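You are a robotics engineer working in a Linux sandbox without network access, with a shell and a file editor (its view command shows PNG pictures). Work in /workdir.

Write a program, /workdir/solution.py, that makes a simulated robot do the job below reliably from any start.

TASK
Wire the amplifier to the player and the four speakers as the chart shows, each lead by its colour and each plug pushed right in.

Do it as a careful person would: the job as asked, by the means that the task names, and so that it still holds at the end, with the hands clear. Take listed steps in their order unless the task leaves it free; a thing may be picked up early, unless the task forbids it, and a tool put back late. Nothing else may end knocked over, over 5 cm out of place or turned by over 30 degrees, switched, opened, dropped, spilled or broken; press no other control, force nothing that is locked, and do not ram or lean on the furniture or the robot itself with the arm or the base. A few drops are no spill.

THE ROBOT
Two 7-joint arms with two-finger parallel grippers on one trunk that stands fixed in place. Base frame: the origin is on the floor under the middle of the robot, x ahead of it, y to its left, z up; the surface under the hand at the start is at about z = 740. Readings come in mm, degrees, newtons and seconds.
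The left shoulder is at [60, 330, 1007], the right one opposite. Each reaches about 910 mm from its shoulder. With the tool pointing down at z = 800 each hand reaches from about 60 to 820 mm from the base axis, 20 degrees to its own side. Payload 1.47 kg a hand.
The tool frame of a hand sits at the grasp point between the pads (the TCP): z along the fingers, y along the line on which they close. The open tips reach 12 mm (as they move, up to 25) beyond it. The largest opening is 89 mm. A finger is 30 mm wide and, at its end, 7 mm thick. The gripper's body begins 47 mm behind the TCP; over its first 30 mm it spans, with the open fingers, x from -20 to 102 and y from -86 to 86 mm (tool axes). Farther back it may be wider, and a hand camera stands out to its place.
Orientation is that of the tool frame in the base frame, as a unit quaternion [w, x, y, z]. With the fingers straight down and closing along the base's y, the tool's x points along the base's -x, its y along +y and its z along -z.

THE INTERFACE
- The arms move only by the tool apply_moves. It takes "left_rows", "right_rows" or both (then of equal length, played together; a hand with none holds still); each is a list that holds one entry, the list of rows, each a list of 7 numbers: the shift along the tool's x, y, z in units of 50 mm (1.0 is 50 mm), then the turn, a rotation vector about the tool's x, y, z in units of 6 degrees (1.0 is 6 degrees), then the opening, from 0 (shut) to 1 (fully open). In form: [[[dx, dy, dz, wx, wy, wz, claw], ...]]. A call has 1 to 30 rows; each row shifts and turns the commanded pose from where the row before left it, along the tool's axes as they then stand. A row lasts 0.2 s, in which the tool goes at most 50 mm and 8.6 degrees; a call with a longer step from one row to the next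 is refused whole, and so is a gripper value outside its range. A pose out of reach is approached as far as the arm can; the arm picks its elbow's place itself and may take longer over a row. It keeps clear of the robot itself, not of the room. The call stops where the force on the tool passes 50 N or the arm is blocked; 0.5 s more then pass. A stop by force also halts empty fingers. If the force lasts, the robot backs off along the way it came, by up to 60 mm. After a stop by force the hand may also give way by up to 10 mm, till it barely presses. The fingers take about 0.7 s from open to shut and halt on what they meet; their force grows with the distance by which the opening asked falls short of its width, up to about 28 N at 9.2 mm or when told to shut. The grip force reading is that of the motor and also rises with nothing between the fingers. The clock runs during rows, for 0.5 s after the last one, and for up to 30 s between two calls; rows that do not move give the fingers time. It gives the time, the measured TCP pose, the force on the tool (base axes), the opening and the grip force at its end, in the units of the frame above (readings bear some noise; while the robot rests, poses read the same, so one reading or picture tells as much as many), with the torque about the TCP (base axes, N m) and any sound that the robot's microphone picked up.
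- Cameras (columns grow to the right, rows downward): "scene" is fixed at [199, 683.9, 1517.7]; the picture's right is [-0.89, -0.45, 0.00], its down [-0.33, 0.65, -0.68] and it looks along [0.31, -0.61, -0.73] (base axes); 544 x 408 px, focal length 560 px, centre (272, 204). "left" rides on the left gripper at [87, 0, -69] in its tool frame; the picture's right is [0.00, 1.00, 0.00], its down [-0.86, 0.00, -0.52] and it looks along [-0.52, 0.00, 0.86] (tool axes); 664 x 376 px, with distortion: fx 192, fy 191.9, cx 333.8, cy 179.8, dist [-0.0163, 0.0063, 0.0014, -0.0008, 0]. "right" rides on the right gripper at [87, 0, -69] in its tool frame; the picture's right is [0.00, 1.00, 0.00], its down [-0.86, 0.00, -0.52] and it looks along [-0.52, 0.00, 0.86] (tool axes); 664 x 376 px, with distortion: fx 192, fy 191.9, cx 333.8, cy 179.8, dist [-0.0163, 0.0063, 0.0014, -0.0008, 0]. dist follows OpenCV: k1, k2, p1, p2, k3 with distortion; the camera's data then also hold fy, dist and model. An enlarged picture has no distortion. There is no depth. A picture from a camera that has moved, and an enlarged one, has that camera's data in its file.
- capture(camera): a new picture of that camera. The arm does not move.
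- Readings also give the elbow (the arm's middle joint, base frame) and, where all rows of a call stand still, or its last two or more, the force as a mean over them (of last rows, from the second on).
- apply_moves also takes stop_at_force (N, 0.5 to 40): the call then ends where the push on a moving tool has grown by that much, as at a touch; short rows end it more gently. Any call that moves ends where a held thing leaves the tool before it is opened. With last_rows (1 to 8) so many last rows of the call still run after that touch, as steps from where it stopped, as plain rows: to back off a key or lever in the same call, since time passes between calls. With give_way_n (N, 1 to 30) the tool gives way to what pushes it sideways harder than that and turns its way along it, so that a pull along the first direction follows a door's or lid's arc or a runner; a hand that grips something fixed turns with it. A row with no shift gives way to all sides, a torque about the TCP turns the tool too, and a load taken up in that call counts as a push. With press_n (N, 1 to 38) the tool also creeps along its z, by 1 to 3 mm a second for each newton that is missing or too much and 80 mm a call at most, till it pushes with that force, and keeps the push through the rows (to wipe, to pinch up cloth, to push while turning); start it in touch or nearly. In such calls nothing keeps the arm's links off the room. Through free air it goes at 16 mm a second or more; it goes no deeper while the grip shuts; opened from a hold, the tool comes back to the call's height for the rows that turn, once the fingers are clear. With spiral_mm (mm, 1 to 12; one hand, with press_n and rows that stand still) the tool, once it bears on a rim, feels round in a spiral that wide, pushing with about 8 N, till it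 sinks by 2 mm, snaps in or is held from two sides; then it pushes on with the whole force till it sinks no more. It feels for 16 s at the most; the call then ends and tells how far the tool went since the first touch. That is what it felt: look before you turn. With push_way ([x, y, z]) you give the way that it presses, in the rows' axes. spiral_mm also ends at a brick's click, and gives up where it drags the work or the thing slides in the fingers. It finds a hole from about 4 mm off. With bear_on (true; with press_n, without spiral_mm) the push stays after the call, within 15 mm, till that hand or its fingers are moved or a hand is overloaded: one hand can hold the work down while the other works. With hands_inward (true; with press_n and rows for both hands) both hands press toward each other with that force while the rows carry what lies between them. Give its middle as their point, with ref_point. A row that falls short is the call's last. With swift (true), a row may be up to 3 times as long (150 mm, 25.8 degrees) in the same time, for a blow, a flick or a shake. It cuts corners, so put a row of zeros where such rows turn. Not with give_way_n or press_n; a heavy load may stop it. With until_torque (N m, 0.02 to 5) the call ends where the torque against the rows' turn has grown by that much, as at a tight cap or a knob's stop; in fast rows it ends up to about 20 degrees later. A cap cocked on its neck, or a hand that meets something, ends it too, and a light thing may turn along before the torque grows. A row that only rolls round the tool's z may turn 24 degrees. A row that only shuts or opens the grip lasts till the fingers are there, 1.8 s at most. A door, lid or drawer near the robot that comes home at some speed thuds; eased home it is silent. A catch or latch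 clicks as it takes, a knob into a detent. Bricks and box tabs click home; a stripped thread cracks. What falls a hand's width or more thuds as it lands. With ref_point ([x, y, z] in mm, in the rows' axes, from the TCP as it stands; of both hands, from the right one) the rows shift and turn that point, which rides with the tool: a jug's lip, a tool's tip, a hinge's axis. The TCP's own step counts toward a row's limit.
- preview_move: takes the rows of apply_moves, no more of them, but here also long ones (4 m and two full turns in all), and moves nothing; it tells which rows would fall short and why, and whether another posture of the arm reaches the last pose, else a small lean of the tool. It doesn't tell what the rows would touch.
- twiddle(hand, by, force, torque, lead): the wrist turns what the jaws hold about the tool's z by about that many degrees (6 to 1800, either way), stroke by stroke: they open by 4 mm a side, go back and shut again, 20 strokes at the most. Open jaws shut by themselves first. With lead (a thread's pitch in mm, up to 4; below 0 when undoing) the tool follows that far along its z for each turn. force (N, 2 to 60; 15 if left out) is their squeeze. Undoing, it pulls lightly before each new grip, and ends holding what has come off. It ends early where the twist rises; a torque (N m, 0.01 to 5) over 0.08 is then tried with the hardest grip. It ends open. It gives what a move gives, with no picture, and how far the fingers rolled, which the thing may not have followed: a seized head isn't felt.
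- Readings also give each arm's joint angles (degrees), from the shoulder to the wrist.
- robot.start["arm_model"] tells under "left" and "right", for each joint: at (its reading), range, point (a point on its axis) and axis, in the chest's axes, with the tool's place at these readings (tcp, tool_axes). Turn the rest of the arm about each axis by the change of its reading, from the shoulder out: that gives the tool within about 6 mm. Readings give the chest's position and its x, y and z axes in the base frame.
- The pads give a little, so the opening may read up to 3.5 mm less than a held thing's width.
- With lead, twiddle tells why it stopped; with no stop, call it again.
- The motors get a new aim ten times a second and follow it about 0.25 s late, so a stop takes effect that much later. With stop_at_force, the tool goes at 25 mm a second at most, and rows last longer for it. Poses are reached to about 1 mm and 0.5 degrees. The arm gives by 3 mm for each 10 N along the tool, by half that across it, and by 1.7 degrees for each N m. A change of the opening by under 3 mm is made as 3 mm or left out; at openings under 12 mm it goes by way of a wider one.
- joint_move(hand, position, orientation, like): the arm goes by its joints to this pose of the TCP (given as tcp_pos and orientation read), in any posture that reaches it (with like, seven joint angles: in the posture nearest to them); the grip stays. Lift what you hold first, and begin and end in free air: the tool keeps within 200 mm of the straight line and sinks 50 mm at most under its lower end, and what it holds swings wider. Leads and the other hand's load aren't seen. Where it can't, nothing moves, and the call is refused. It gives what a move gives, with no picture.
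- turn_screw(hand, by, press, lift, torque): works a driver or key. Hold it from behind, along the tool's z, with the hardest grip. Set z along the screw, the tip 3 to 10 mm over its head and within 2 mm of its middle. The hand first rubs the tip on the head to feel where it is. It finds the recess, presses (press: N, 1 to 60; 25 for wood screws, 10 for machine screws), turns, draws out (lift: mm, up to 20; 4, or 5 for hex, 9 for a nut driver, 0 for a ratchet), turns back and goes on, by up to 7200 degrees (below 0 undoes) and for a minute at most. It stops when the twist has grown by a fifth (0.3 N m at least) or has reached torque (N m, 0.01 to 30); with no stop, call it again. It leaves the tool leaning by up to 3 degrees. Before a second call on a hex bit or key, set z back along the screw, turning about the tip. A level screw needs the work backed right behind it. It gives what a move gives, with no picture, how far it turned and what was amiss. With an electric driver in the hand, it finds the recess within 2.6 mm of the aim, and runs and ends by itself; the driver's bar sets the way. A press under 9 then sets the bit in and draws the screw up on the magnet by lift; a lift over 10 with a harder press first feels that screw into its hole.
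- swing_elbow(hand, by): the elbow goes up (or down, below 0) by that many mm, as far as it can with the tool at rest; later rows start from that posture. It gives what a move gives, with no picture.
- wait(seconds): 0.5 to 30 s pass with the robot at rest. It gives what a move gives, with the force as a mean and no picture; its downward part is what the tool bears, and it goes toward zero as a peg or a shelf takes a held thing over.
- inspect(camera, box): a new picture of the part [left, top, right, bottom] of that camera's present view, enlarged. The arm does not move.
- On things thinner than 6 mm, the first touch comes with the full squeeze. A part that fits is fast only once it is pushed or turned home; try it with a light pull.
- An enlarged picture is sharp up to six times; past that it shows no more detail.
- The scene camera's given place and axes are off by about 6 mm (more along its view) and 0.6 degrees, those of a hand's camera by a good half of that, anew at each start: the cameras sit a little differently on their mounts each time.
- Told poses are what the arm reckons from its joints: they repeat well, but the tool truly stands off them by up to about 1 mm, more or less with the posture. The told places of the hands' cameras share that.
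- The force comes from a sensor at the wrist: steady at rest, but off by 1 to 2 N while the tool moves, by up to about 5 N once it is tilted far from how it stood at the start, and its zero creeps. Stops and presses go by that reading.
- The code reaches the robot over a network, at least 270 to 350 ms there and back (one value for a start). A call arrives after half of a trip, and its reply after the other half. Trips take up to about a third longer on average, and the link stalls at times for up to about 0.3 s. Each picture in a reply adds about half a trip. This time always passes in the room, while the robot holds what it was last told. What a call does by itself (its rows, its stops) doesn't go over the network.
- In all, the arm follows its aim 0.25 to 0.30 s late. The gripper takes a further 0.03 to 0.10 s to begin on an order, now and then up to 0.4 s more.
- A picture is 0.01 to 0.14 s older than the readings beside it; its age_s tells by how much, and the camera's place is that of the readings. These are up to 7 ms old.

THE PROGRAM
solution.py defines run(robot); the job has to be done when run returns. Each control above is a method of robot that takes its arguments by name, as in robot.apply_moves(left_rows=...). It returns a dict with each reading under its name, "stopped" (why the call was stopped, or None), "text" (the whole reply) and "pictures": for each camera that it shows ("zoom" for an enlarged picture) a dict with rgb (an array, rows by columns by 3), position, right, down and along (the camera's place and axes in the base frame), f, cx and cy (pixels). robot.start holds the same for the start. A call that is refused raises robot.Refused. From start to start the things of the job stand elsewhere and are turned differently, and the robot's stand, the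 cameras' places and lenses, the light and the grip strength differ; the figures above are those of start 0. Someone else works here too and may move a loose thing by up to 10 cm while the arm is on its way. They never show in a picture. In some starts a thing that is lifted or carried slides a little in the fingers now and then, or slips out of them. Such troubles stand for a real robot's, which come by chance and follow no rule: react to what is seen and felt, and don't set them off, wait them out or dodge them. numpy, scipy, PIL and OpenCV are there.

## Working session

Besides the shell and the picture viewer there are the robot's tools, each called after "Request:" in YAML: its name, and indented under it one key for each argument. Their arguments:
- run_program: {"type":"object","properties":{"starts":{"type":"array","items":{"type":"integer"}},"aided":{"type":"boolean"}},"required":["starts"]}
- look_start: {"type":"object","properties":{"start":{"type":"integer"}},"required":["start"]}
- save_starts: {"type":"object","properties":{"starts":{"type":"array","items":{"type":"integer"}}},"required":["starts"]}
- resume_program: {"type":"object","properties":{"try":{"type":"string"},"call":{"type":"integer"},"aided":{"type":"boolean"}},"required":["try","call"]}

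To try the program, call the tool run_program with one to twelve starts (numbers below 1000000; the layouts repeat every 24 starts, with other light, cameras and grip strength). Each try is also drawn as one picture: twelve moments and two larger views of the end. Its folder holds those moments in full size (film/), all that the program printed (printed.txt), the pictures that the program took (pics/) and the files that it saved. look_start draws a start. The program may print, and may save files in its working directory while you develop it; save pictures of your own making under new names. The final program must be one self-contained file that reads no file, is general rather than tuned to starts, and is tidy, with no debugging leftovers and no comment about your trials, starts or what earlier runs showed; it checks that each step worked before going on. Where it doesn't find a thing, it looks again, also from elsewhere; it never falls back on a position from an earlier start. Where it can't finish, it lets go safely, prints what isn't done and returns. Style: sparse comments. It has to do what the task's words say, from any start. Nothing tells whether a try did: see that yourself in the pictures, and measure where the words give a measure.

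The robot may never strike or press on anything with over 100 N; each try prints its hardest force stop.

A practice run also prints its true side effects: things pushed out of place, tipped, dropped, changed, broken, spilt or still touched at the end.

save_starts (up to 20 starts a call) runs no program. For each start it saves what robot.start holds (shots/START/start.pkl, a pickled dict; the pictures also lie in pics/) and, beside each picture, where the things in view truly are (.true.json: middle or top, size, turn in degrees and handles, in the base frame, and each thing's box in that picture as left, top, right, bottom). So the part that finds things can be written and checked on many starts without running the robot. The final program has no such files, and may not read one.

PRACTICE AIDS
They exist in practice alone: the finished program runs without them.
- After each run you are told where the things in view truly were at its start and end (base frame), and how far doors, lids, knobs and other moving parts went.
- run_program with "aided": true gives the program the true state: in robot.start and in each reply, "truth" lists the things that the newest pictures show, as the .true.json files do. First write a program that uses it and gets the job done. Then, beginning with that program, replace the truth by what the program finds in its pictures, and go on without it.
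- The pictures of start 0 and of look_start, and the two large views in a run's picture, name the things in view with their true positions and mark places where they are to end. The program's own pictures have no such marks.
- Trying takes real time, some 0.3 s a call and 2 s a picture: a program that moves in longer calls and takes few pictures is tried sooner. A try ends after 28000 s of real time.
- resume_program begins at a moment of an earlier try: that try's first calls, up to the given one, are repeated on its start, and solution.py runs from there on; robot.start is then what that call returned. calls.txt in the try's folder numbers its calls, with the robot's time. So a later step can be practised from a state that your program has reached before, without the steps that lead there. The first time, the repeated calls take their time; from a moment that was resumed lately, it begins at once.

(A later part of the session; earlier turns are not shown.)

```bash
cd /workdir && sed -n 1,420p src/c_job.py
```

```text
# --------------------------------------------------------------------- job

TIME_LIMIT = 3600.0
FREE_TABLE = 290.0  # from the row of devices to the table's front edge
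STAND_OFF = 14.0
ON_CABLE = 39
ROLL_LEAN = 10.0
SURE = 0.72  # a plug's likeness from which it is hardly ever something else

# Where a plug can be held, as (back, left): by the barrel, the pin or the cable.
HOLDS = [(back, 0) for back in (12, 8, 16, 29, 3, -8, -16, -22)] + list(product((-30, ON_CABLE), (0, 5.5, -5.5)))


@dataclass
class Grip:
    """A way to take a plug: the TCP sits back mm behind the barrel's middle and left mm beside it."""
    hand: Hand
    yaw: float
    pitch: float = 0.0
    roll: float = 0.0
    back: float = ON_CABLE
    left: float = 0.0
    opening: float = 20.0
    flipped: bool = False  # the hand faces the other way than the plug
    direct: bool = False  # the plug can go straight to its socket
    crowded: bool = False  # a cable lies between the open fingers
    covered: bool = False  # a cable lies over the plug
    hazard: float = 0.0


@dataclass
class Effort:
    """What has been tried so far to get the next plug in."""
    failed_grips: list = field(default_factory=list)
    phantoms: list = field(default_factory=list)
    tugged_at: list = field(default_factory=list)
    misses: int = 0  # tries since the plug was last in the fingers
    fumbles: int = 0  # tries that failed with the plug in the fingers
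    moves: int = 0
    tugs: int = 0
    rolls: int = 0

    @property
    def pull(self):
        """How hard the held lead may pull before a move is given up."""
        return 3.5 + min(self.fumbles, 4)

    @property
    def rounds(self):
        return (len(self.failed_grips) + self.fumbles + self.tugs) // 3 + self.moves // 3


class Job:
    def __init__(self, robot):
        self.robot = robot
        self.hands = [Hand(robot, side) for side in ("left", "right")]
        self.hand = self.hands[0]
        self.devices = {}
        self.backed_at = {}  # the x of each pushed device's face when the rail stopped it
        self.seated = set()
        self.last_seen = {}
        self.shoves = Counter()
        self.effort = Effort()

    @property
    def line(self):
        return max(self.backed_at.values(), default=None)

    @property
    def edge(self):
        return self.line - FREE_TABLE

    def use(self, hand):
        for other in self.hands:
            if other is not hand:
                other.park()
        self.hand = hand
        return hand

    def easiest(self, poses):
        """(strain, hand, whole turn to add to the yaws) for going through these poses."""
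        found = [(max(hand.strain(pos, yaw + turn) for pos, yaw in poses), hand, turn)
                 for hand in self.hands for turn in (0, 360, -360)]
        return min(found, key=lambda o: o[0] + 0.12 * (o[1] is not self.hand)
                   + abs(poses[0][1] + o[2] - o[1].yaw) / 5000)

    def vantage(self, pos, pitch):
        pos = np.array(pos, float)
        hand = min(self.hands, key=lambda h: max(np.linalg.norm((pos - h.shoulder)[:2]), 580) - 10 * (h is self.hand))
        self.use(hand).travel(pos, hand.forward_yaw(pos), pitch, FULL_OPENING)
        return hand

    # ---- devices

    def survey(self):
        """Find all six devices, from further places where some do not show."""
        found = {}
        places = [(410, y, 290) for y in (340, 90, -160)] + [(470, y, 330) for y in (450, 200, -50, -280)]
        for x, y, z in places + [(300, y, 280) for y in (430, 150, -130, -400)]:
            hand = self.vantage((x, y, TABLE + z), 22)
            view = hand.look(box((x - 50, x + 290), (y - 170, y + 170), [TABLE + 100]))
            xs, ys = np.arange(x - 110.0, x + 330), np.arange(y - 290.0, y + 290)
            seen = find_devices(view, xs, ys, 48 if x == places[0][0] else 96)
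            for name, (device, quality) in seen.items():
                merit = quality - abs(device.y - y) / 1500
                if merit > found.get(name, (0, 0))[1]:
                    found[name] = device, merit
            note("survey", {n: (d.x, d.y, d.yaw, q) for n, (d, q) in seen.items()})  # DBG
            if len(found) == len(WIDTH):
                break
        self.devices.update({name: device for name, (device, _) in found.items()})
        if len(found) < len(WIDTH):
            raise Setback("not found: " + ", ".join(name for name in WIDTH if name not in found))

    def locate(self, name):
        """A fresh, close look at one device."""
        old = self.devices[name]
        hand = self.vantage((old.x - 45, old.y, TABLE + 230), 15)
        view = hand.look(old.point([-45, -45, 100, 100], [-90, 90, -90, 90], TABLE + HEIGHT[name]))
        device, quality = fit_device(view, old)
        if quality < 0.86 or np.hypot(device.x - old.x, device.y - old.y) > 12:
            xs, ys = np.arange(old.x - 110, old.x + 150), np.arange(old.y - 170, old.y + 170)
            device, quality = find_devices(view, xs, ys).get(name, (None, 0))
        note("locate", name, device and (device.x, device.y, device.yaw), quality)  # DBG
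        if device is None:
            self.survey()
        else:
            self.devices[name] = device
        return self.devices[name]

    def room(self, points, name=None, z=TABLE):
        """Level distance of points from the other devices that are taller than z."""
        return min((d.distance(points).min() for d in self.devices.values()
                    if d.name != name and TABLE + HEIGHT[d.name] > z), default=np.inf)

    def leeway(self, device, ys):
        """The gap to its neighbours that a device would have at the rail at each y."""
        return np.min([np.full(np.shape(ys), 99.0)]
                      + [np.abs(ys - d.point(DEPTH / 2)[1]) - (WIDTH[d.name] + WIDTH[device.name]) / 2
                         for d in self.devices.values() if d.name != device.name and d.x > device.x - 40], 0)

    def is_backed(self, device):
        x = self.backed_at.get(device.name, self.line)
        return x is not None and device.x > x - 4.5 and abs(device.yaw) < 2.5

    def in_lane(self, device):
        return self.is_backed(device) or abs(device.yaw) < 19 and self.leeway(device, device.point(DEPTH / 2)[1]) > 2

    def slide_into_lane(self, name):
        """Take a device by its top and slide it in front of the nearest gap in the row."""
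        start = self.devices[name]
        ys = start.y + np.arange(-250, 251)
        lane = ys[np.argmin(np.abs(ys - start.y) + 20 * np.maximum(0, 20 - self.leeway(start, ys)))]
        rim = np.linspace(0, 1, 9)[:, None, None]

        def sweep(a, b):
            for t in np.linspace(0.15, 1, 10):
                corners = Device(name, *((1 - t) * np.array(a) + t * np.array(b))).corners()
                yield rim * corners + (1 - rim) * np.roll(corners, 1, 0)

        for x in start.x - np.arange(0, 140, 10):
            path = [(start.x, start.y, start.yaw), (x, start.y, start.yaw), (x, lane, 0.0)]
            least = min(3.0, self.room(start.corners(), name) - 1)
            if all(self.room(p, name) > least for a, b in zip(path, path[1:]) for p in sweep(a, b)):
                break
        holds = [(0, 40.0), (0, 20.0), (90, 40.0), (-90, 40.0)][0 if name in SPEAKERS else 2:]
        z = TABLE + HEIGHT[name] - 5
        plans = []
        for rank, (across, back) in enumerate(holds):
            poses = [(Device(name, *p).point(back, 0, z), p[2] + across) for p in path]
            fingers = [pos + box((-17, 0, 17), (-58, -40, 40, 58), [0]) @ tool_frame(yaw).T for pos, yaw in poses]
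            tight = max(0, 2 - self.room(np.array(fingers), name, z - 20))
            strain, hand, turn = self.easiest(poses)
            plans.append((tight + 3 * max(strain - 0.7, 0) + 0.1 * rank, hand, [(p, a + turn) for p, a in poses]))
        _, hand, poses = min(plans, key=lambda plan: plan[0])
        note("slide", name, path, poses, [p[0] for p in plans])  # DBG
        self.use(hand).travel([*poses[0][0][:2], HOVER_Z], poses[0][1], 0, FULL_OPENING)
        hand.feel(poses[0][0], force=6)
        hand.stay(opening=60)
        if hand.width < 66:
            raise Setback(f"{name} was not between the fingers")
        for pos, yaw in poses[1:]:
            hand.feel(pos, yaw, force=16)
        hand.stay(opening=min(hand.width + 12, FULL_OPENING))
        hand.withdraw()
        self.devices[name] = Device(name, *path[-1])

    def push_to_rail(self, name):
        """Push a device back with two fingertips till the rail stops it."""
        device, lean = self.devices[name], 6
        opening = min(WIDTH[name] - 26, FULL_OPENING)
        tips = tool_frame(0, lean) @ (-15, 0, finger_reach(opening))
        y = device.point(DEPTH / 2)[1]
        first = device.x - abs(np.tan(np.radians(device.yaw))) * (opening / 2 + 10 + abs(y - device.y)) - 8
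        last = max(device.x + 70 if self.line is None else self.line + 14, first + 25)
        start, end = (np.array([x, y, TABLE + 56]) - tips for x in (first, last))
        _, hand, yaw = self.easiest([(start, 0), (end, 0)])
        self.use(hand).travel([*start[:2], HOVER_Z], yaw, lean, opening)
        hand.feel(start, force=8)
        if self.line is not None and last - first > 60:
            hand.feel(end - (40, 0, 0), force=10)
        touched = not hand.move(end, step=2.5, stop_at_force=10) and hand.reply["stopped"]
        x = (hand.pos + tips)[0]
        note("pushed", name, x, bool(touched))  # DBG
        hand.move(hand.aim - (10, 0, 0))
        hand.withdraw()
        self.devices[name] = Device(name, x, y, 0.0)
        if touched:
            self.backed_at[name] = x
        else:
            raise Setback(f"{name} has not reached the rail")

    def line_up(self):
        """Stand the devices square against the rail, which takes the push of the plugs."""
        names = [name for name in WIDTH if self.shoves[name] < 7]
        for name in sorted(names, key=lambda n: self.devices[n].x):
            if not self.in_lane(self.devices[name]) and not self.in_lane(self.locate(name)):
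                self.shoves[name] += 1
                self.slide_into_lane(name)
                self.locate(name)
        for name in sorted(names, key=lambda n: (n != "AMPLIFIER", -self.devices[n].y)):
            if not self.is_backed(self.devices[name]):
                self.shoves[name] += 1
                self.push_to_rail(name)

    def check_row(self):
        """See whether a device has moved, and put it back."""
        row = sorted(self.devices.values(), key=lambda d: d.y)
        hand = self.vantage((np.median([d.x for d in row]) - 90, (row[0].y + row[-1].y) / 2, TABLE + 320), 22)
        moved = []
        for half in (row[:3], row[3:]):
            view = hand.look(np.vstack([d.corners(TABLE + HEIGHT[d.name]) for d in half]))
            for old in half:
                new, quality = fit_device(view, old)
                _log("    row " + _f((old.name, new.x - old.x, new.y - old.y, new.yaw - old.yaw, quality)))  # DBG
                if quality < 0.65 or np.hypot(new.x - old.x, new.y - old.y) > 10 or abs(new.yaw - old.yaw) > 6:
                    moved.append(old.name)
        for name in moved:
            self.locate(name)
        self.line_up()

    # ---- finding plugs

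    def socket(self, end):
        return self.devices[end[0]].point(0, end[1], SOCKET_Z)

    def open_ends(self, colour):
        return [end for end in CHART[colour] if (colour, end) not in self.seated]

    def wired(self):
        return [colour for colour in CHART if not self.open_ends(colour)]

    def taken_sockets(self, colour):
        return [self.socket(end) for end in CHART[colour] if (colour, end) in self.seated]

    def overhang(self, point):
        """1 under the cables that hang from the plugs that are in, falling to 0 away from them."""
        offsets = [np.abs(self.socket(end) - point) for _, end in self.seated]
        return max((np.clip((130 - x) / 40, 0, 1) * np.clip((60 - y) / 20, 0, 1) for x, y, _ in offsets), default=0)

    def mask(self, view):
        """Hide the devices, whose panels mirror the leads, except for the foot, against which a plug may lie."""
        for device in self.devices.values():
            view.hide(np.vstack([device.corners(TABLE + 24), device.corners(TABLE + HEIGHT[device.name])]))
        return view

    def loose_plugs(self, view, colour, xs, ys):
        """The likely loose plugs of a colour in a view, best first."""
        row = [device.y for device in self.devices.values()]
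        plugs = [p for p in find_plugs(view, colour, xs, ys) if p.score > SURE or min(row) < p.pos[1] < max(row)]
        for socket in self.taken_sockets(colour):
            seen = view.along_ray(socket - (BARREL, 0, 0), TABLE + RADIUS)
            plugs = [p for p in plugs if np.linalg.norm(p.pos - seen) > 22]
        for plug in plugs:
            plug.score -= 0.25 * sum(np.linalg.norm(plug.pos - p) < 15 for p in self.effort.phantoms)
        return sorted((p for p in plugs if p.score > 0.35), key=lambda p: -p.score)

    def view_table(self, x, y):
        hand = self.vantage((x + 30, y, TABLE + 220), -10)
        return self.mask(hand.look(box((x - 150, x + 180), (y - 210, y + 210), [TABLE])))

    def search(self, colour, wanted):
        """The loose plugs of a lead and a view of the table round them."""
        x, y = self.line - 150, self.devices["AMPLIFIER"].y - 50
        places = [(x, y), (x - 70, y), (x, y + 230), (x, y - 230), (x - 70, y + 250), (x - 70, y - 250)]
        if colour in self.last_seen:
            places.insert(0, (min(x, self.last_seen[colour][0] + 50), self.last_seen[colour][1]))
        best = [], None
        for x, y in places:
            x = max(x, 270)
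            view = self.view_table(x, y)
            xs, ys = np.arange(x - 200, self.line + 35), np.arange(y - 300, y + 300)
            plugs = [p for p in self.loose_plugs(view, colour, xs, ys) if p.pos[0] < self.line + 14][:wanted]
            note("search", colour, [(p.pos[:2], p.yaw, p.score) for p in plugs])  # DBG
            if sum(p.score for p in plugs) > sum(p.score for p in best[0]):
                best = plugs, view
            if len(plugs) == wanted and plugs[-1].score > SURE:
                break
        plugs = [p for p in best[0] if p.score > SURE] or best[0][:1]
        if plugs:
            self.last_seen[colour] = np.mean([p.pos for p in plugs], 0)
        return plugs, best[1]

    def pair_up(self, colour, plugs, view):
        """The plug to take next and its socket, so that the lead ends up without a loop."""
        way, middle = sum(heading(p.yaw) for p in plugs), np.mean([p.pos for p in plugs], 0)
        pairs = []
        for plug in sorted(plugs, key=lambda p: -p.pos[0]):
            is_left = np.cross(way, plug.pos - middle)[2] > 0 if len(plugs) == 2 else plug.yaw < 0
            pairs.append((plug, (max if is_left else min)(self.open_ends(colour), key=lambda e: self.socket(e)[1])))
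        if len(pairs) == 2 and crosses(view, colour, {c for c, _ in self.seated}):
            # A long carry would drag the other plug in under the lead that is crossed.
            pairs.sort(key=lambda pair: max(np.linalg.norm(self.socket(pair[1]) - pair[0].pos), 280))
            note("crosses")  # DBG
        return pairs[self.effort.rounds % len(pairs)]

    def measure(self, colour, plug, hand, yaw):
        """The plug's pose from two close views, the second with the camera over it."""
        above = np.array([*plug.pos[:2], HOVER_Z])

        def awkward(pos):
            return max(hand.strain(pos, yaw) - 0.75, 0) * 4 + max(pos[0] - self.line, 210 - pos[0], 0) / 20

        aside = min((above + 20 * heading(yaw) + side * left_of(yaw) for side in (85, -85)),
                    key=lambda pos: awkward(pos) + pos[0] / 500)
        ahead = min((67, 50, 30, 10), key=lambda d: awkward(above + d * heading(yaw)) - d / 100)
        views, sights = [], []
        for pos in (aside, above + ahead * heading(yaw)):
            self.use(hand).travel(pos, yaw, 0, 30)
            view = self.mask(hand.look(plug.pos + box((-56, 56), (-60, 60), [0]) @ tool_frame(yaw).T))
            xs, ys = (np.arange(v - 75, v + 75) for v in plug.pos[:2])
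            near = [p for p in self.loose_plugs(view, colour, xs, ys) if np.linalg.norm(p.pos - plug.pos) < 36]
            if not near:
                self.effort.phantoms.append(plug.pos)
                raise Setback(f"the {colour} plug is not where it was")
            views.append(view)
            sights.append(near)
        top = min(sights[1], key=lambda p: np.linalg.norm(p.pos - plug.pos) - 50 * p.score)
        fitted = max((triangulate(views, colour, (side, top)) for side in sights[0]),
                     key=lambda p: p.score - p.pos[2] / 200)
        note("measure", colour, plug.pos, top.pos, fitted)  # DBG
        flanks = views[1].sample(views[1].inks(CHART), fitted.strip(np.arange(-10, 11), (-4.8, 4.8))).mean()
        in_device = self.room(fitted.pos) < (50 if fitted.pos[2] > TABLE + 32 else 0)
        if fitted.score + 0.4 * flanks < 0.6 or in_device:
            self.effort.phantoms.append(plug.pos)
            raise Setback(f"the {colour} plug does not show as a loose one")
        if fitted.pos[2] < TABLE + RADIUS + 2.3 and abs(fitted.pitch) < 11:
            level = Plug(views[1].along_ray(fitted.pos, TABLE + RADIUS), fitted.yaw)
            fitted = fit_plug(views[1:], colour, level, (0.5, 0.5, 0, 1, 0))
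        return fitted, views[1]

    # ---- handling plugs

    def clash(self, pos, frame, opening):
        """How far the hand at this pose would reach into a device or a plug that is in."""
        points = pos + hand_outline(opening) @ frame.T
        gaps = [np.maximum(d.distance(points), points[:, 2] - TABLE - HEIGHT[d.name]) for d in self.devices.values()]
        gaps += [np.maximum(Plug(self.socket(end) - (BARREL, 0, 0), 0).distance(points),
                            points[:, 2] - SOCKET_Z - RADIUS) for _, end in self.seated]
        return max(0, 3.5 - np.min(gaps))

    def crowding(self, colour, plug, view):
        """A function that rates what lies in the way of the fingers at a hold, and between them."""
        xs, ys = (np.arange(v - 80, v + 80) for v in plug.pos[:2])
        neighbours = [fit_plug([view], c, p, (1, 1, 0, 4, 0)) for c in CHART for p in find_plugs(view, c, xs, ys)
                      if c != colour or plug.distance(view.along_ray(p.pos, plug.pos[2])) > 2]
        own, any_lead = view.inks([colour]), view.inks(CHART)
        foreign, tied = view.inks(set(CHART) - {colour, "white"}), view.inks({c for c, _ in self.seated})

        @lru_cache(None)
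        def rate(back, left, opening):
            along, sides = np.arange(-16, 17, 2) - back, np.arange(-opening / 2 - 8, opening / 2 + 9)
            inside = np.abs(sides) <= opening / 2
            beside = np.abs(sides + left) > (4.5 if back > 35 else 7.7)
            inner, outer = (plug.strip(along, sides[part] + left) for part in (inside & beside, ~inside))
            between = view.sample(any_lead, inner).mean()
            cost = 2 * between + 3 * view.sample(any_lead, outer).mean()
            cost += 4 * (view.sample(tied, inner).mean() + view.sample(tied, outer).mean())
            cost += 6 * view.sample(foreign, plug.strip(along, (-3, 0, 3))).mean()
            cost += sum(max(0, 0.5 - p.distance(outer).min()) + (p.distance(inner).min() < 0)
                        for p in neighbours if p.score > 0.5)
            if back > 20:
                cost += 2 * (1 - view.sample(own, plug.strip(along, np.arange(-4, 5))).max(1).mean())
            return cost, between > 0.04
        return rate

    def choose_grip(self, colour, plug, socket, view=None):
        """The best hold on the plug; without a view, as if nothing lay near it."""
        rate = self.crowding(colour, plug, view) if view else lambda *_: (0, False)
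        covered = bool(view) and lies_under(view, colour, plug)
        postures = ((23, 0), (18, 0), (18, 9), (18, -9), (18, 14), (18, -14))
        grips = []
        slope = np.clip(plug.pitch, -15, 15)
        for (back, left), (opening, roll), flipped, tilt in product(HOLDS, postures, (False, True), {slope, 0}):
            if roll and abs(back) >= 30:
                continue
            yaw, pitch = plug.yaw + 180 * flipped, -tilt if flipped else tilt
            frame = tool_frame(yaw, pitch, roll)
            pos = plug.point(-back, left) - 22 * frame[:, 2]
            hazard, crowded = rate(back, left, opening)
            hazard += self.clash(pos, frame, opening)
            cost = hazard + 0.08 * (opening < 20) + abs(back - 12) / 60 + abs(left) / 40
            cost += abs(roll) / 12 + 2 * (roll != 0 and back > 25) + 0.3 * flipped + 0.3 * (tilt != slope)
            cost += 0.9 * sum(abs(g.back - back) < 9 for g in self.effort.failed_grips)
            may_go_direct = not (flipped or covered) and tilt == slope and 8 <= back <= 16
            for direct in (False, True)[:1 + may_go_direct]:
                strain, hand, turn = self.easiest([(pos, yaw)] + [(socket - (PIN_TIP + back - 12, 0, 0), 0)] * direct)
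                total = cost + 0.5 * strain + 5 * (strain > 1)
                total += 0.9 * crowded if direct else 1.2 + 0.3 * self.effort.moves
                grips.append((total, Grip(hand, yaw + turn, pitch, roll, back, left, opening,
                                          flipped, direct, crowded, covered, hazard)))
        cost, grip = min(grips, key=lambda g: g[0])
        note("grip", cost, grip.hand.side, [v for v in vars(grip).values()][1:7], [k for k, v in list(vars(grip).items())[7:11] if v], 'z%.2f' % grip.hazard)  # DBG
        return grip

    def take(self, plug, grip):
        """Close the fingers on the plug. Gives its middle in the tool frame."""
        hand = self.use(grip.hand)
```

```bash
cd /workdir && sed -n 420,838p src/c_job.py
```

```text
        hand = self.use(grip.hand)
        frame = tool_frame(grip.yaw, grip.pitch, grip.roll)
        down = frame[:, 2]
        depth = 5.0 if abs(grip.back) >= 30 else 2.4 if grip.crowded else 4.2
        tips = plug.point(-grip.back, grip.left) + depth * down
        lowest = tips[2] - np.abs(frame[2, :2]) @ (15, grip.opening / 2 + 7)
        pos = tips - (finger_reach(grip.opening) + max(TABLE + 0.5 - lowest, 0)) * down
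        hand.travel([*(pos - 22 * down)[:2], HOVER_Z], grip.yaw, 0, grip.opening)
        hand.feel(pos - 22 * down, grip.yaw, grip.pitch, grip.roll, force=5)
        if not hand.move(pos, step=3, stop_at_force=4):
            hand.move(hand.pos - 0.3 * down)
        if hand.pos[2] > pos[2] + 3.5:
            raise Setback("a finger landed on something")
        hand.stay(opening=0)
        if hand.width > 13:
            hand.stay(opening=grip.opening)
            hand.move(hand.aim - max(pos[2] + 2.0 - hand.pos[2], 0.5) * down)
            hand.stay(opening=0)
        if not (10.5 if -10 < grip.back < 20 else 1.5) < hand.width < 13:
            raise Setback(f"the fingers closed to {hand.width:.1f} mm")
        return (plug.pos - hand.pos) @ hand.frame * (1, 0, 1)

    def rolling_pose(self, plug):
        """Where two fingertips can bear on a plug that lies along a panel, and their clash there."""
        frame = tool_frame(0, ROLL_LEAN)
        tips = np.array([plug.pos[0] + min(self.room(plug.pos) - 18.5, 10), plug.pos[1], TABLE + 3])
        poses = [(tips - finger_reach(opening) * frame[:, 2] + (0, side, 0), opening)
                 for opening, side in ((36, 0), (36, 4), (36, -4), (20, 0), (2, 0), (2, 8), (2, -8), (2, 16), (2, -16))]
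        clashes = [round(self.clash(pos, frame, opening)) for pos, opening in poses]
        return *poses[np.argmin(clashes)], min(clashes)

    def roll_out(self, plug):
        """Roll a plug that lies too close to a panel to be gripped away from it, under the fingertips."""
        self.effort.rolls += 1
        pos, opening, _ = self.rolling_pose(plug)
        _, hand, yaw = self.easiest([(pos, 0), (pos - (60, 0, 0), 0)])
        self.use(hand).travel([pos[0] - 8, pos[1], HOVER_Z], yaw, ROLL_LEAN, opening)
        hand.feel(pos + (-8, 0, 24))
        hand.move(pos + 18 * UP, step=2, stop_at_force=3)
        hand.move(hand.aim - 18 * UP, step=2, stop_at_force=2.5)
        hand.stay(4, press_n=4)
        hand.move(hand.aim - (55, 0, 0), step=3, press_n=4, stop_at_force=7)
        hand.move(hand.aim + (4, 0, 4))
        hand.leave()

    def lay_down(self, colour, plug, held, grip, views, socket):
        """Put the held plug on a clear piece of table near where it lay, turned toward the devices.
        One that lies under another lead is first drawn along the table."""
        hand, low = grip.hand, grip.covered and self.effort.moves % 2 == 0
        ahead = hand.yaw - 180 * grip.flipped
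        clutter = [view.clutter() for view in views]
        foreign = [view.inks(set(CHART) - {colour}) for view in views]
        fingers = box(range(-16, 17, 4), range(-18, 19, 4), [21]) @ hand.frame.T

        spots = []
        for dx, dy, part in product(range(-90, 91, 15), range(-90, 91, 15), (0,) if low else (1, 0.5, 0)):
            turn = -part * np.clip(wrap(ahead), -110, 110)
            spot, frame = np.array([*plug.pos[:2] + (dx, dy), TABLE + RADIUS]), tool_frame(hand.yaw + turn)
            pos = spot - frame @ held
            zone = spot + box(range(-36, 33, 4), range(-24, 25, 4), [-4]) @ tool_frame(ahead + turn + 180).T
            cost = 12 * share_of(views, clutter, zone) + np.hypot(dx, dy) / 200 + 0.3 * (1 - part)
            cost += np.linalg.norm(spot - socket + (150, 0, 0)) / 300 + max(0, 72 - self.room(spot)) / 8
            cost += 1.5 * self.overhang(spot) + max(0, self.edge + 85 - spot[0]) / 70
            cost += 6 * max(0, hand.strain(pos, hand.yaw + turn) - 0.7) + self.clash(pos, frame, 23)
            cost += 0.6 * min(self.easiest([(spot, wrap(ahead + turn)), (socket - (PIN_TIP, 0, 0), 0)])[0], 2)
            cost += 9 * (grip.covered and np.hypot(dx, dy) < 28)
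            if low:
                cost += np.hypot(dx, dy) * share_of(views, foreign, np.linspace(hand.pos, pos, 8)[:, None] + fingers)
            spots.append((cost, pos, hand.yaw + turn))
        cost, pos, yaw = min(spots, key=lambda spot: spot[0])
        note("lay down", cost, pos, yaw)  # DBG
        self.effort.moves += 1
        height = max(hand.aim[2], pos[2]) + 1.5 if low else max(hand.aim[2], TABLE + 90)
        self.shift_to(hand, pos, height, yaw, hand.roll * low)
        hand.leave()

    def shift_to(self, hand, pos, height, yaw, roll):
        """Take what the hand holds toward pos, as far as its cable allows, and set it down."""
        hand.feel([*hand.aim[:2], height], force=self.effort.pull)
        if not hand.move([*pos[:2], height], yaw, 0, roll, step=5, stop_at_force=self.effort.pull):
            hand.give_slack()
        hand.move([*hand.aim[:2], pos[2] + 0.3], step=4, stop_at_force=3)
        hand.stay(opening=max(hand.width + 10, 20))

    def free_stretch(self, colour, path, snare, view):
        """The first stretch along a cable that the fingers can get at, and how far along it lies."""
        own, any_lead = view.ink(colour), view.inks(CHART)
        along, flanks = np.arange(-16, 17, 2), np.r_[-24:-5, 6:25]
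        stretches = []
        for i in range(4 + snare // 5, min(len(path) - 3, 46)):
            stretch = Plug(path[i], yaw_of(path[i + 3] - path[i - 3]))
            cost = 12 * view.sample(any_lead, stretch.strip(along, flanks)).mean() + i / 25
            cost += 4 * (1 - view.sample(own, stretch.strip(along, np.arange(-3, 4))).max(1).mean())
            cost += self.overhang(stretch.pos) + max(0, 75 - self.room(stretch.pos)) / 30
            cost += min(self.clash(stretch.pos + 22 * UP, tool_frame(stretch.yaw + turn), 20) for turn in (0, 180))
            cost += 0.8 * sum(np.linalg.norm(stretch.pos - p) < 30 for p in self.effort.tugged_at)
            stretches.append((cost, stretch, 5.0 * i))
        cost, stretch, length = min(stretches, key=lambda found: found[0], default=(np.inf, None, None))
        note("stretch", cost, stretch, length)  # DBG
        if cost > 4 + 0.5 * self.effort.tugs:
            raise Setback(f"no free stretch of the {colour} cable shows")
        return stretch, length

    def pull_target(self, colour, origin, stretch, length, snare, view):
        """Where to take a stretch of cable, length mm from its end at origin, to draw that end onto clear table."""
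        clutter, patch = [view.clutter()], box(range(-28, 29, 4), range(-28, 29, 4), [0])
        home = np.mean([self.socket(end)[1] for end in CHART[colour]])
        yaws, gains = np.arange(60, 301, 10), (-40, 0, 30, 60, 90)
        if snare:
            yaws, gains = yaw_of(stretch.pos - origin) + np.arange(-40, 41, 10), snare + np.array([35, 55, 75])
        elif origin[0] < self.edge + 30:
            yaws = np.arange(-50, 51, 10)
        spots = []
        for way, gain in product(heading(yaws), gains):
            end, spot = origin + max(gain, 0) * way, origin + (gain + length) * way
            cost = 4 * share_of([view], clutter, end + patch) + 3 * share_of([view], clutter, spot + patch)
            cost += self.overhang(end) + max(0, 90 - self.room(end)) / 25 + max(0, 75 - self.room(spot)) / 8
            cost += 6 * max(0, self.easiest([(spot, 90)])[0] - 0.7) + max(0, self.edge + 15 - spot[0]) / 5
            cost += np.linalg.norm(spot - stretch.pos) / 250 + max(0, abs(spot[1] - home) - 120) / 150 - gain / 70
            cost += sum(max(0, np.linalg.norm(spot - socket) + length + 25 - CABLE_LENGTH) / 10
                        for socket in self.taken_sockets(colour))
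            spots.append((cost, spot))
        cost, spot = min(spots, key=lambda found: found[0])
        note("pull", (cost, spot))  # DBG
        if cost > 6 + self.effort.tugs:
            raise Setback(f"there is no room to draw the {colour} cable")
        return spot

    def tug(self, colour, plug):
        """Draw a plug that cannot be taken where it lies, or cannot be seen, out by its cable."""
        self.effort = replace(self.effort, phantoms=[], misses=0, tugs=self.effort.tugs + 1)
        if not plug and not self.taken_sockets(colour):
            raise Setback(f"no {colour} plug in sight")
        start = plug or Plug(self.taken_sockets(colour)[0] - (BARREL - 2, 0, 0), 0)
        view = self.view_table(max(self.line - 150, 270), start.pos[1])
        path = follow_cable(view, colour, start)[::1 if plug else -1]
        snare = snare_depth(view, colour, plug, self.wired()) if plug else 0
        off_table = np.argmax(path[:, 0] > self.edge + 8)
        path = path[off_table:]
        stretch, length = self.free_stretch(colour, path, snare, view)
        if off_table:
            length += 5 * off_table if plug else max(CABLE_LENGTH - 5 * len(path), 0)
        self.effort.tugged_at.append(stretch.pos)
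        spot = self.pull_target(colour, path[0], stretch, length, snare, view)
        plans = []
        for yaw in (stretch.yaw, wrap(stretch.yaw + 180)):
            strain, hand, turn = self.easiest([(p, yaw) for p in (stretch.pos + 60 * heading(yaw), stretch.pos, spot)])
            plans.append((strain + self.clash(stretch.pos + 22 * UP, tool_frame(yaw), 20), hand, yaw + turn))
        _, hand, yaw = min(plans, key=lambda plan: plan[0])
        self.use(hand).travel([*(stretch.pos + 60 * heading(yaw))[:2], HOVER_Z], yaw, 0, 30)
        close = hand.look(stretch.pos + box((-50, 50), (-50, 50), [0]))
        fits = [fit_cable(close, colour, Plug(view.along_ray(stretch.pos, TABLE + z), yaw)) for z in range(2, 50, 9)]
        stretch = max(fits, key=lambda fit: fit.score - (fit.pos[2] - TABLE) / 200)
        note("cable", stretch)  # DBG
        if stretch.score < 0.5:
            raise Setback(f"the {colour} cable is not where it was")
        stretch.pos[2] = max(stretch.pos[2] - 15, TABLE + 2)
        self.take(Plug(stretch.point(ON_CABLE), stretch.yaw), Grip(hand, stretch.yaw))
        self.shift_to(hand, [*spot[:2], TABLE + 27], hand.aim[2] + (65 if off_table else 25), hand.yaw, 0)
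        # The pull has bent the cable round a finger: back out of that bight.
        hand.move(hand.aim + 16 * unit((stretch.pos - spot) * (1, 1, 0)), step=4, stop_at_force=3)
        hand.leave()

    def carry(self, hand, held, socket, yaw):
        """Bring the pin to just before its socket."""
        tip = held - (PIN_TIP, 0, 0)
        pos = socket - STAND_OFF * heading(yaw) - tool_frame(yaw) @ tip
        z, feel = pos[2] + 30, partial(hand.feel, force=self.effort.pull)
        feel([*hand.aim[:2], z])
        if hand.aim[0] > pos[0] - 10:
            feel([pos[0] - 10, hand.aim[1], z])
        feel([pos[0] - 8, pos[1], z], yaw, 0, 0)
        if abs(hand.reading("joint angles")[6]) > 170:
            # Turning a little too far swings the elbow and leaves the wrist some play.
            hand.move(yaw=yaw + 6 * np.sign(hand.sign * hand.wrist(pos, yaw)))
        feel(pos, yaw)
        if not 10.5 < hand.width < 13:
            raise Setback("the plug slipped out")

    def sight(self, hand, colour, held, socket):
        """The socket's place and how far the held barrel has slid, seen between the fingers."""
        top = hand.pos + hand.frame @ (held - (BARREL, 0, RADIUS))
        view = hand.look([top - 12 * UP, socket + (0, 14, 16), socket + (0, -14, 16)])
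        ring, quality = fit_socket(view, socket, hand.yaw, hand.between_fingers(view))
        slip, clear = barrel_end(view, colour, top, -hand.frame[:, 0], np.arange(-10, 12, 0.2))
        note("sight", ring - socket, quality, "slip", slip, clear)  # DBG
        return (ring if quality > 0.15 else None), (slip if clear > 0.25 else None)

    def press(self, hand, force, rows, **options):
        """Push the plug on with that force. True if it was heard to snap in."""
        hand.stay(rows, press_n=force, push_way=[-1, 0, 0], **options)
        return "snap" in hand.reply["text"]

    def release(self, hand):
        self.press(hand, 1, 6, give_way_n=1)
        hand.stay(opening=24)
        hand.leave()

    def insert(self, hand, colour, held, socket):
        """Line the pin up by sight and push it in. Gives the socket's place and whether it snapped."""
        ring, slip = self.sight(hand, colour, held, socket)
        if ring is None:
            raise Setback("the socket does not show")
        if slip is None or abs(slip + 1) > 3.5 + 0.5 * self.effort.fumbles:
            raise Setback("the plug has shifted in the fingers")
        way, tip = heading(hand.yaw), held - (PIN_TIP + slip, 0, 0)
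        hand.go(hand.aim + ring - 4 * way - (hand.pos + hand.frame @ tip), step=5)

        def depth():
            return (hand.pos + hand.frame @ tip - ring) @ way

        snapped = self.press(hand, 10, 10)
        note("depth", depth())  # DBG
        least = -np.inf
        if not snapped and depth() < 4.5:
            least = min(depth() + 2, 3)
            hand.move(hand.aim - 8 * way)
            snapped = self.press(hand, 12, 5, spiral_mm=5)
            note("spiral", depth())  # DBG
        # Past the pin's length, the plug has tipped over in the fingers.
        if not snapped and not least < depth() < 18:
            hand.feel(hand.aim - (depth() + 20) * way, force=14)
            raise Setback("the pin did not find its socket")
        for force in (20, 26):
            if not snapped:
                snapped = self.press(hand, force, 9, give_way_n=1.5, ref_point=held.tolist())
                note("depth", depth(), hand.pitch)  # DBG
        self.release(hand)
        return ring, snapped

    def push_home(self, hand, ring, gap):
        """Push a plug that is part way in by its shoulder, where the fingers cannot slide."""
        pos = ring - (gap + 2 * BARREL + 18) * heading(hand.yaw) + 21 * UP
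        hand.go([*pos[:2], hand.aim[2]], pitch=0, roll=0, opening=22)
        hand.feel(pos, force=6)
        hand.stay(opening=0)
        snapped = False
        for force in (18, 28, 37):
            if not snapped and 2 < hand.width < 13:
                snapped = self.press(hand, force, 9, give_way_n=1.5, ref_point=[0, 0, 21])
        self.release(hand)
        return snapped

    def wipe(self, hand, ring):
        """Stroke down the panel on both sides of a plug, to free a cable that is pinched under it."""
        way, lean, opening = heading(hand.yaw), 10, 17
        pos = ring + 12 * UP - 6 * way - tool_frame(hand.yaw, lean) @ (-15, 0, finger_reach(opening))
        hand.go([*pos[:2], hand.aim[2]], pitch=lean, roll=0, opening=opening)
        hand.feel(pos)
        hand.move(pos + 10 * way, step=1, stop_at_force=2.5)
        hand.move(hand.aim - 34 * UP, step=3, stop_at_force=8)
        hand.move(hand.aim - 5 * way)
        hand.leave()
        hand.go(hand.aim - 8 * way, pitch=0)

    def plug_gap(self, view, colour, socket, yaw):
        """The socket's place and how far a plug of that colour stands out of it; None if there is none."""
        ring, quality = fit_socket(view, socket, yaw)
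        ring = ring if quality > 0.25 else socket
        end, clear = barrel_end(view, colour, ring + RADIUS * UP, heading(yaw), np.arange(-16, 3, 0.2))
        barrel = Plug(ring + 3 * UP, yaw).strip(np.arange(end - 20, end - 3), (-3, 3))
        body = view.sample(view.ink(colour), barrel).mean(0).min()
        note("gap", colour, -end, clear, body, "ring", ring - socket, quality)  # DBG
        return ring, (-end if clear > 0.2 and body > 0.4 else None)

    def secure(self, hand, colour, end, ring, snapped):
        """Look at a socket from above, push its plug home if it stands out, and record whether it is in."""
        self.seated.discard((colour, end))
        for pushes in range(4):
            view = hand.look(ring + box((-45, 10), (-25, 25), [0]))
            ring, gap = self.plug_gap(view, colour, ring, hand.yaw)
            note("RESULT", colour, end, snapped, gap)  # DBG
            if gap is None:
                return
            pinched = pushes < 2 and cable_under(view, colour, ring)
            if gap < (0.7 if pinched else 2.2 if snapped else 1.5):
                self.seated.add((colour, end))
                return
            if pinched:
                self.wipe(hand, ring)
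            snapped = self.push_home(hand, ring, gap) or snapped
        raise Setback(f"the {colour} plug will not go right in")

    def review(self, colour, end):
        was_in = (colour, end) in self.seated
        for again in (False, True)[:1 + was_in]:
            device = self.locate(end[0]) if again else self.devices[end[0]]
            socket = self.socket(end)
            _, hand, turn = self.easiest([(socket - (45, 0, 0), 0), (socket - (20, 0, 0), 0)])
            self.use(hand).travel([socket[0] - 28, socket[1], HOVER_Z], turn + device.yaw, 0, 24)
            self.secure(hand, colour, end, socket, was_in)
            if (colour, end) in self.seated:
                return

    def deliver(self, colour, end, plug, held, grip, views):
        """Plug in what the hand holds, or lay it down for a better hold."""
        hand, socket = grip.hand, self.socket(end)
        shallow = finger_reach(hand.width) - held[2] < 3
        if not grip.direct or shallow and self.effort.moves < 3:
            self.lay_down(colour, plug, held, grip, views, socket)
            return
        try:
            self.carry(hand, held, socket, 360 * round((grip.yaw - plug.yaw) / 360) + self.devices[end[0]].yaw)
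            ring, snapped = self.insert(hand, colour, held, socket)
        except Setback:
            if hand.width > 3:
                self.lay_down(colour, plug, held, grip, views, socket)
            raise
        self.secure(hand, colour, end, ring, snapped)
        if (colour, end) not in self.seated:
            raise Setback(f"the {colour} plug did not stay in")
        self.effort = Effort()

    def connect(self, colour):
        """One try at getting one more plug of this lead in, or to a better place."""
        effort = self.effort
        effort.misses += 1
        plugs, table = self.search(colour, len(self.open_ends(colour)))
        plug, end = self.pair_up(colour, plugs, table) if plugs else (None, None)
        # Lifted from within another lead's loop, a plug would wind its cable round that lead.
        snared = plug and effort.tugs < 2 and snare_depth(table, colour, plug, self.wired())
        note("snared", snared) if snared else None  # DBG
        if snared or effort.misses > 2:
            self.tug(colour, plug)
            return
        if not plug:
            raise Setback(f"no loose {colour} plug in sight")
        device = self.locate(end[0])
        if not self.is_backed(device):
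            self.line_up()
            return
        socket = self.socket(end)
        grip = self.choose_grip(colour, plug, socket)
        plug, close = self.measure(colour, plug, grip.hand, grip.yaw)
        grip = self.choose_grip(colour, plug, socket, close)
        cramped = self.room(plug.pos) < 55 and (grip.hazard > 2 or len(effort.failed_grips) > 1)
        rolls = abs(plug.pitch) < 13 and abs(abs(plug.yaw) - 90) < 55 and effort.rolls < 3 + effort.tugs
        if cramped and rolls and self.rolling_pose(plug)[2] < 2:
            self.roll_out(plug)
            effort.misses = 0
            return
        if grip.hazard > 2.5 + 0.7 * effort.tugs:
            self.tug(colour, plug)
            return
        try:
            held = self.take(plug, grip)
        except Setback:
            effort.failed_grips.append(grip)
            raise
        note("held", held, grip.hand.width)  # DBG
        effort.misses = 0
        try:
            self.deliver(colour, end, plug, held, grip, (table, close))
        except Setback as setback:
            effort.fumbles += 1
            effort.misses = 2 * isinstance(setback, Snag)
            raise

    # ---- the whole job

    def let_go(self):
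        """Put down what the hand holds and take it clear."""
        hand = self.hand
        if hand.opening < hand.width - 1 or hand.opening == 0:
            if 2 < hand.width < 14 and hand.aim[2] > TABLE + 35:
                if hand.aim[0] > self.line - 70:
                    hand.move(hand.aim - (45, 0, 0), step=5, stop_at_force=5)
                hand.move([*hand.aim[:2], TABLE + 28], step=5, stop_at_force=3)
            hand.stay(opening=min(hand.width + 11, FULL_OPENING))
        if hand.aim[2] < HOVER_Z - 4:
            hand.leave()

    def attempt(self, step, *args):
        if self.hand.reply["time_s"] > TIME_LIMIT:
            return False
        try:
            step(*args)
            return True
        except (Setback, self.robot.Refused) as setback:
            print("Setback:", setback)
            self.let_go()
            return False

    def tidy_row(self):
        return any(self.attempt(self.check_row) for _ in range(4))

    def wire(self, colour):
        self.effort = Effort()
        for _ in range(14):
            if not self.open_ends(colour):
                return
            self.tidy_row()
            if not self.attempt(self.connect, colour):
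                self.tidy_row()
                for end in self.open_ends(colour):
                    self.attempt(self.review, colour, end)

    def run(self):
        ready = all(any(self.attempt(self.use(hand).calibrate) for _ in range(2)) for hand in self.hands[::-1])
        ready = ready and any(self.attempt(self.survey) for _ in range(2))
        ready = ready and (self.attempt(self.line_up) or self.tidy_row() or self.line is not None)
        for _ in range(3 * ready):
            for colour in CHART:
                self.wire(colour)
            self.tidy_row()
            for colour, end in sorted(self.seated, key=lambda plug: self.socket(plug[1])[1]):
                self.attempt(self.review, colour, end)
            if len(self.seated) == 2 * len(CHART):
                break
        for hand in self.hands:
            hand.park()
        for colour in CHART:
            for name, _ in self.open_ends(colour):
                print(f"Not done: the {colour} lead is not plugged into {name}.")
        note("END", len(self.seated), _time.time() - _T0)  # DBG


def run(robot):
    Job(robot).run()
```

```bash
cd /workdir && cat src/z_dbg.py build.sh tmp/lg.sh tmp/e_hook.py; tmp/lg.sh 037_start128 1055 1150 260
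```

```text
import time as _time, pickle as _pickle
_T0 = _time.time()
_N = [0, 0.0]
def _f(v):
    if isinstance(v, (float, np.floating)): return '%.2f' % v if abs(v) < 3 else '%.1f' % v
    if isinstance(v, dict): return ' '.join('%s%s' % (k, _f(x)) for k, x in v.items())
    if isinstance(v, Plug): return _f([v.pos, v.yaw, v.pitch, v.score])
    if isinstance(v, (list, tuple, np.ndarray)): return '(' + ','.join(_f(x) for x in v) + ')'
    return str(v)
def _log(s):
    with open('log.txt', 'a') as f: f.write(s + '\n')
def note(*a):
    _log('[%d] ' % _N[1] + ' '.join(_f(v) for v in a))
def trace(h, rows, options):
    r = h.reply; _N[1] = r['time_s']
    odd = [l[:150] for l in r['text'].split('\n') if not l.startswith(('left_', 'right_', 'chest', 'time_s')) and 'allow a turn' not in l and 'stops so far' not in l]
    _log('    %s t%.0f n%d aim%s yaw%.0f/%.0f/%.0f at%s F%s T%s w%.1f j%s %s %s' % (h.side[0], r['time_s'], len(rows), _f(h.aim), h.yaw, h.pitch, h.roll, _f(h.pos), _f(h.reading('ft_force')), _f(h.reading('ft_torque')), h.width,
         ','.join('%.0f' % v for v in h.reading('joint angles')), options or '', odd or ''))
def keep(h, picture):
    _N[0] += 1
    p = dict(picture); p['rgb'] = cv2.imencode('.png', picture['rgb'])[1]
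    with open('views.pkl', 'ab') as f: _pickle.dump((_N[0], p, h.frame @ h.shift, h.skew, h.cast, h.pos, h.frame, h.width, h.side), f)
    _log('    view %d' % _N[0])
def print(*a):
    import builtins
    _log('!! ' + ' '.join(map(str, a)))
#!/bin/bash
cd /workdir
if [ "$1" = final ]; then cat src/a_vision.py src/b_hand.py src/c_job.py | grep -v '# DBG$' > solution.py
else cat src/a_vision.py src/b_hand.py src/c_job.py src/z_dbg.py $1 > solution.py; fi
python -c "import ast;ast.parse(open('solution.py').read())" && wc -l solution.py
#!/bin/bash
# lg.sh run t0 t1
awk -v a=$2 -v b=$3 '{ if (match($0,/^    [lr] t[0-9]+/)) t=substr($2,2)+0; if (t>=a && t<=b) print }' /workdir/runs/$1/log.txt | grep -v "^    row" | sed "s/ j[-0-9,]* / /; s/ aim([^)]*)//; s/'stop_at_force'/saf/; s/, 'push_way': \[-1, 0, 0\]//; s/the force on the tool changed by as much as was asked.*/FORCE/" | cut -c1-${4:-230}

class _R:
    def __init__(self, robot):
        self.r = robot
        pics = {k: robot.capture(camera=k)['pictures'][k] for k in ('left', 'right')}
        self.start = dict(robot.wait(seconds=0.5), pictures=pics, arm_model={'left': {'point': [[60.0, 330.0, 0.0]]}, 'right': {'point': [[60.0, -330.0, 0.0]]}})
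    def __getattr__(self, k): return getattr(self.r, k)
def run(robot):
    if robot.start['time_s'] < 1: return Job(robot).run()
    global TIME_LIMIT
    TIME_LIMIT = robot.start['time_s'] + 600
    job = Job(_R(robot))
    for hand in job.hands[::-1]: job.use(hand).calibrate()
    job.survey()
    job.backed_at = {n: d.x for n, d in job.devices.items() if n == 'AMPLIFIER'}
    job.seated = {(c, e) for c in ('blue', 'red') for e in CHART[c]}
    job.seated.add(('yellow', ('AMPLIFIER', -63.0)))
    job.wire('yellow')
    for h in job.hands: h.park()
    note("END", len(job.seated), 0)
    l t1055 n1 yaw360/0/0 at(384.1,230.5,878.7) F(0.20,0.30,-0.30) T(-0.06,0.02,0.00) w88.8  
    view 139
[1054] stirred 0.00
!! Setback: the plug has shifted in the fingers
    l t1058 n6 yaw338/22/0 at(495.9,73.4,1059.8) F(0.40,1.00,-0.40) T(-0.15,0.05,-0.06) w88.8  
    view 140
    view 141
    l t1062 n9 yaw360/0/0 at(558.0,420.5,877.8) F(0.40,0.00,-0.30) T(-0.02,0.03,-0.01) w23.7  
    view 142
[1061] gap green -2.60 0.64 0.00 ring (-0.93,-0.85,0.00) 0.42
[1061] RESULT green (FL,0.00) False None
    l t1065 n9 yaw338/22/0 at(495.1,72.3,1060.1) F(0.30,0.90,-0.10) T(-0.14,0.04,-0.05) w88.8  
    view 143
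    view 144
    l t1068 n5 yaw348/-10/0 at(465.8,185.0,960.3) F(0.40,0.00,-0.50) T(-0.01,0.07,0.00) w88.8  
    view 145
[1067] search green (((400.8,239.5),4.0,1.03))
    l t1071 n6 yaw360/15/0 at(540.2,421.3,970.3) F(0.30,0.70,-0.20) T(-0.12,0.03,-0.04) w88.8  
    view 146
[1070] locate FL (584.4,421.3,-0.36) 0.95
[1070] grip 0.16 left (4.0,0.00,0,12,0,23) (direct) z0.00
    l t1073 n3 yaw360/0/0 at(419.9,420.6,969.5) F(0.30,-0.20,-0.60) T(-0.01,0.05,0.00) w88.8  
    l t1079 n0 yaw4/0/-0 at(360.6,325.7,970.2) F(0.20,0.40,-0.40) T(-0.07,0.03,0.00) w88.8 JM 
    l t1080 n3 yaw4/0/0 at(413.9,326.1,877.3) F(-0.10,0.50,-0.50) T(-0.10,-0.01,0.01) w30.4  
    view 147
    l t1083 n3 yaw4/0/0 at(467.9,244.2,877.6) F(0.20,0.90,-0.40) T(-0.15,0.00,-0.01) w30.4  
    view 148
[1082] measure green (400.8,239.5,746.0) (404.8,239.5,746.0) ((401.5,239.7,743.7),4.2,-1.75,0.73)
[1082] grip 0.29 left (4.5,0.00,0,12,0,18) (direct) z0.05
    l t1086 n2 yaw5/0/0 at(388.3,239.0,878.0) F(0.10,0.50,-0.40) T(-0.10,0.02,0.00) w17.7  
    l t1090 n18 yaw5/0/0 at(388.4,238.9,787.5) F(0.00,0.70,-0.30) T(-0.11,0.00,0.00) w17.7 {saf: 5} 
    l t1093 n8 yaw5/0/0 at(389.1,239.1,766.2) F(0.00,0.40,-0.20) T(-0.08,-0.01,-0.01) w17.7 {saf: 4} 
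    l t1094 n1 yaw5/0/0 at(389.1,239.1,766.3) F(-0.30,0.60,0.00) T(-0.10,-0.05,0.00) w11.3  
[1094] held (-12.1,-0.00,20.3) 11.3
    l t1098 n14 yaw5/0/0 at(388.3,238.8,834.8) F(-0.20,0.20,-0.70) T(-0.03,-0.05,-0.01) w11.3 {saf: 4.5} 
    l t1104 n46 yaw-0/0/0 at(476.5,358.2,835.3) F(0.00,0.50,-0.50) T(-0.09,-0.01,0.00) w11.3 {saf: 4.5} 
    l t1108 n46 yaw-0/0/0 at(523.0,421.5,834.6) F(0.00,-0.90,-0.60) T(-0.07,0.02,-0.03) w11.3 {saf: 4.5} 
    l t1111 n7 yaw-0/0/0 at(531.2,421.6,805.7) F(0.20,-0.10,-0.20) T(-0.13,0.04,-0.02) w11.3 {saf: 4.5} 
    view 149
[1110] sight (-1.69,-0.70,0.00) 0.45 slip 2.60 0.73
    l t1113 n2 yaw-0/0/0 at(537.4,420.7,805.0) F(-0.20,-0.30,0.10) T(-0.10,-0.01,-0.02) w11.3  
    l t1115 n10 yaw-0/0/0 at(545.3,420.4,805.2) F(-7.6,0.20,1.60) T(-0.16,0.04,-0.01) w11.3 {'press_n': 10} 
[1115] depth 4.1
    l t1116 n1 yaw-0/-0/-0 at(539.5,420.9,805.0) F(0.00,-0.20,-0.30) T(-0.11,0.00,-0.01) w11.3  
    l t1134 n5 yaw-0/-0/-0 at(546.6,419.0,810.7) F(-9.2,2.90,0.20) T(-0.05,0.11,0.10) w11.3 {'press_n': 12, 'spiral_mm': 5} ['the left tool went since the first touch: [1.1, -1.7, 5.7]']
[1134] spiral 5.4
    l t1137 n9 yaw0/-1/0 at(548.1,419.0,806.7) F(-19.3,2.20,-2.70) T(-0.10,0.25,0.06) w11.3 {'press_n': 20, 'give_way_n': 1.5, 'ref_point': [-12.050242573397655, -0.0, 20.29999999999995]} 
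[1137] depth 7.0 -0.12
    l t1140 n9 yaw-1/-0/0 at(564.1,419.2,807.2) F(-19.1,1.90,-3.4) T(-0.06,0.25,0.08) w11.3 {'press_n': 26, 'give_way_n': 1.5, 'ref_point': [-12.050242573397655, -0.0, 20.29999999999995]} 
[1139] depth 24.6 4.9
    l t1142 n6 yaw-1/5/-0 at(563.2,419.0,810.5) F(-1.60,1.10,-0.90) T(-0.13,-0.04,-0.01) w11.3 {'press_n': 1, 'give_way_n': 1} 
    l t1143 n1 yaw-1/7/-1 at(563.3,418.9,810.6) F(-0.10,0.60,-0.50) T(-0.12,-0.04,-0.01) w23.9  
    l t1147 n14 yaw-1/7/-1 at(563.3,418.5,878.7) F(0.10,0.90,-0.70) T(-0.13,0.01,-0.02) w23.9 {saf: 2.5} 
    view 150
    l t1149 n1 yaw-1/7/-1 at(563.5,418.5,878.2) F(0.00,1.10,-0.70) T(-0.16,-0.02,-0.03) w88.8  
    view 151
[1148] stirred 0.04
    view 152
[1148] gap green -2.40 0.71 0.03 ring (1.07,1.66,0.00) 0.47
[1148] RESULT green (FL,0.00) False None
!! Setback: the green plug did not stay in
```

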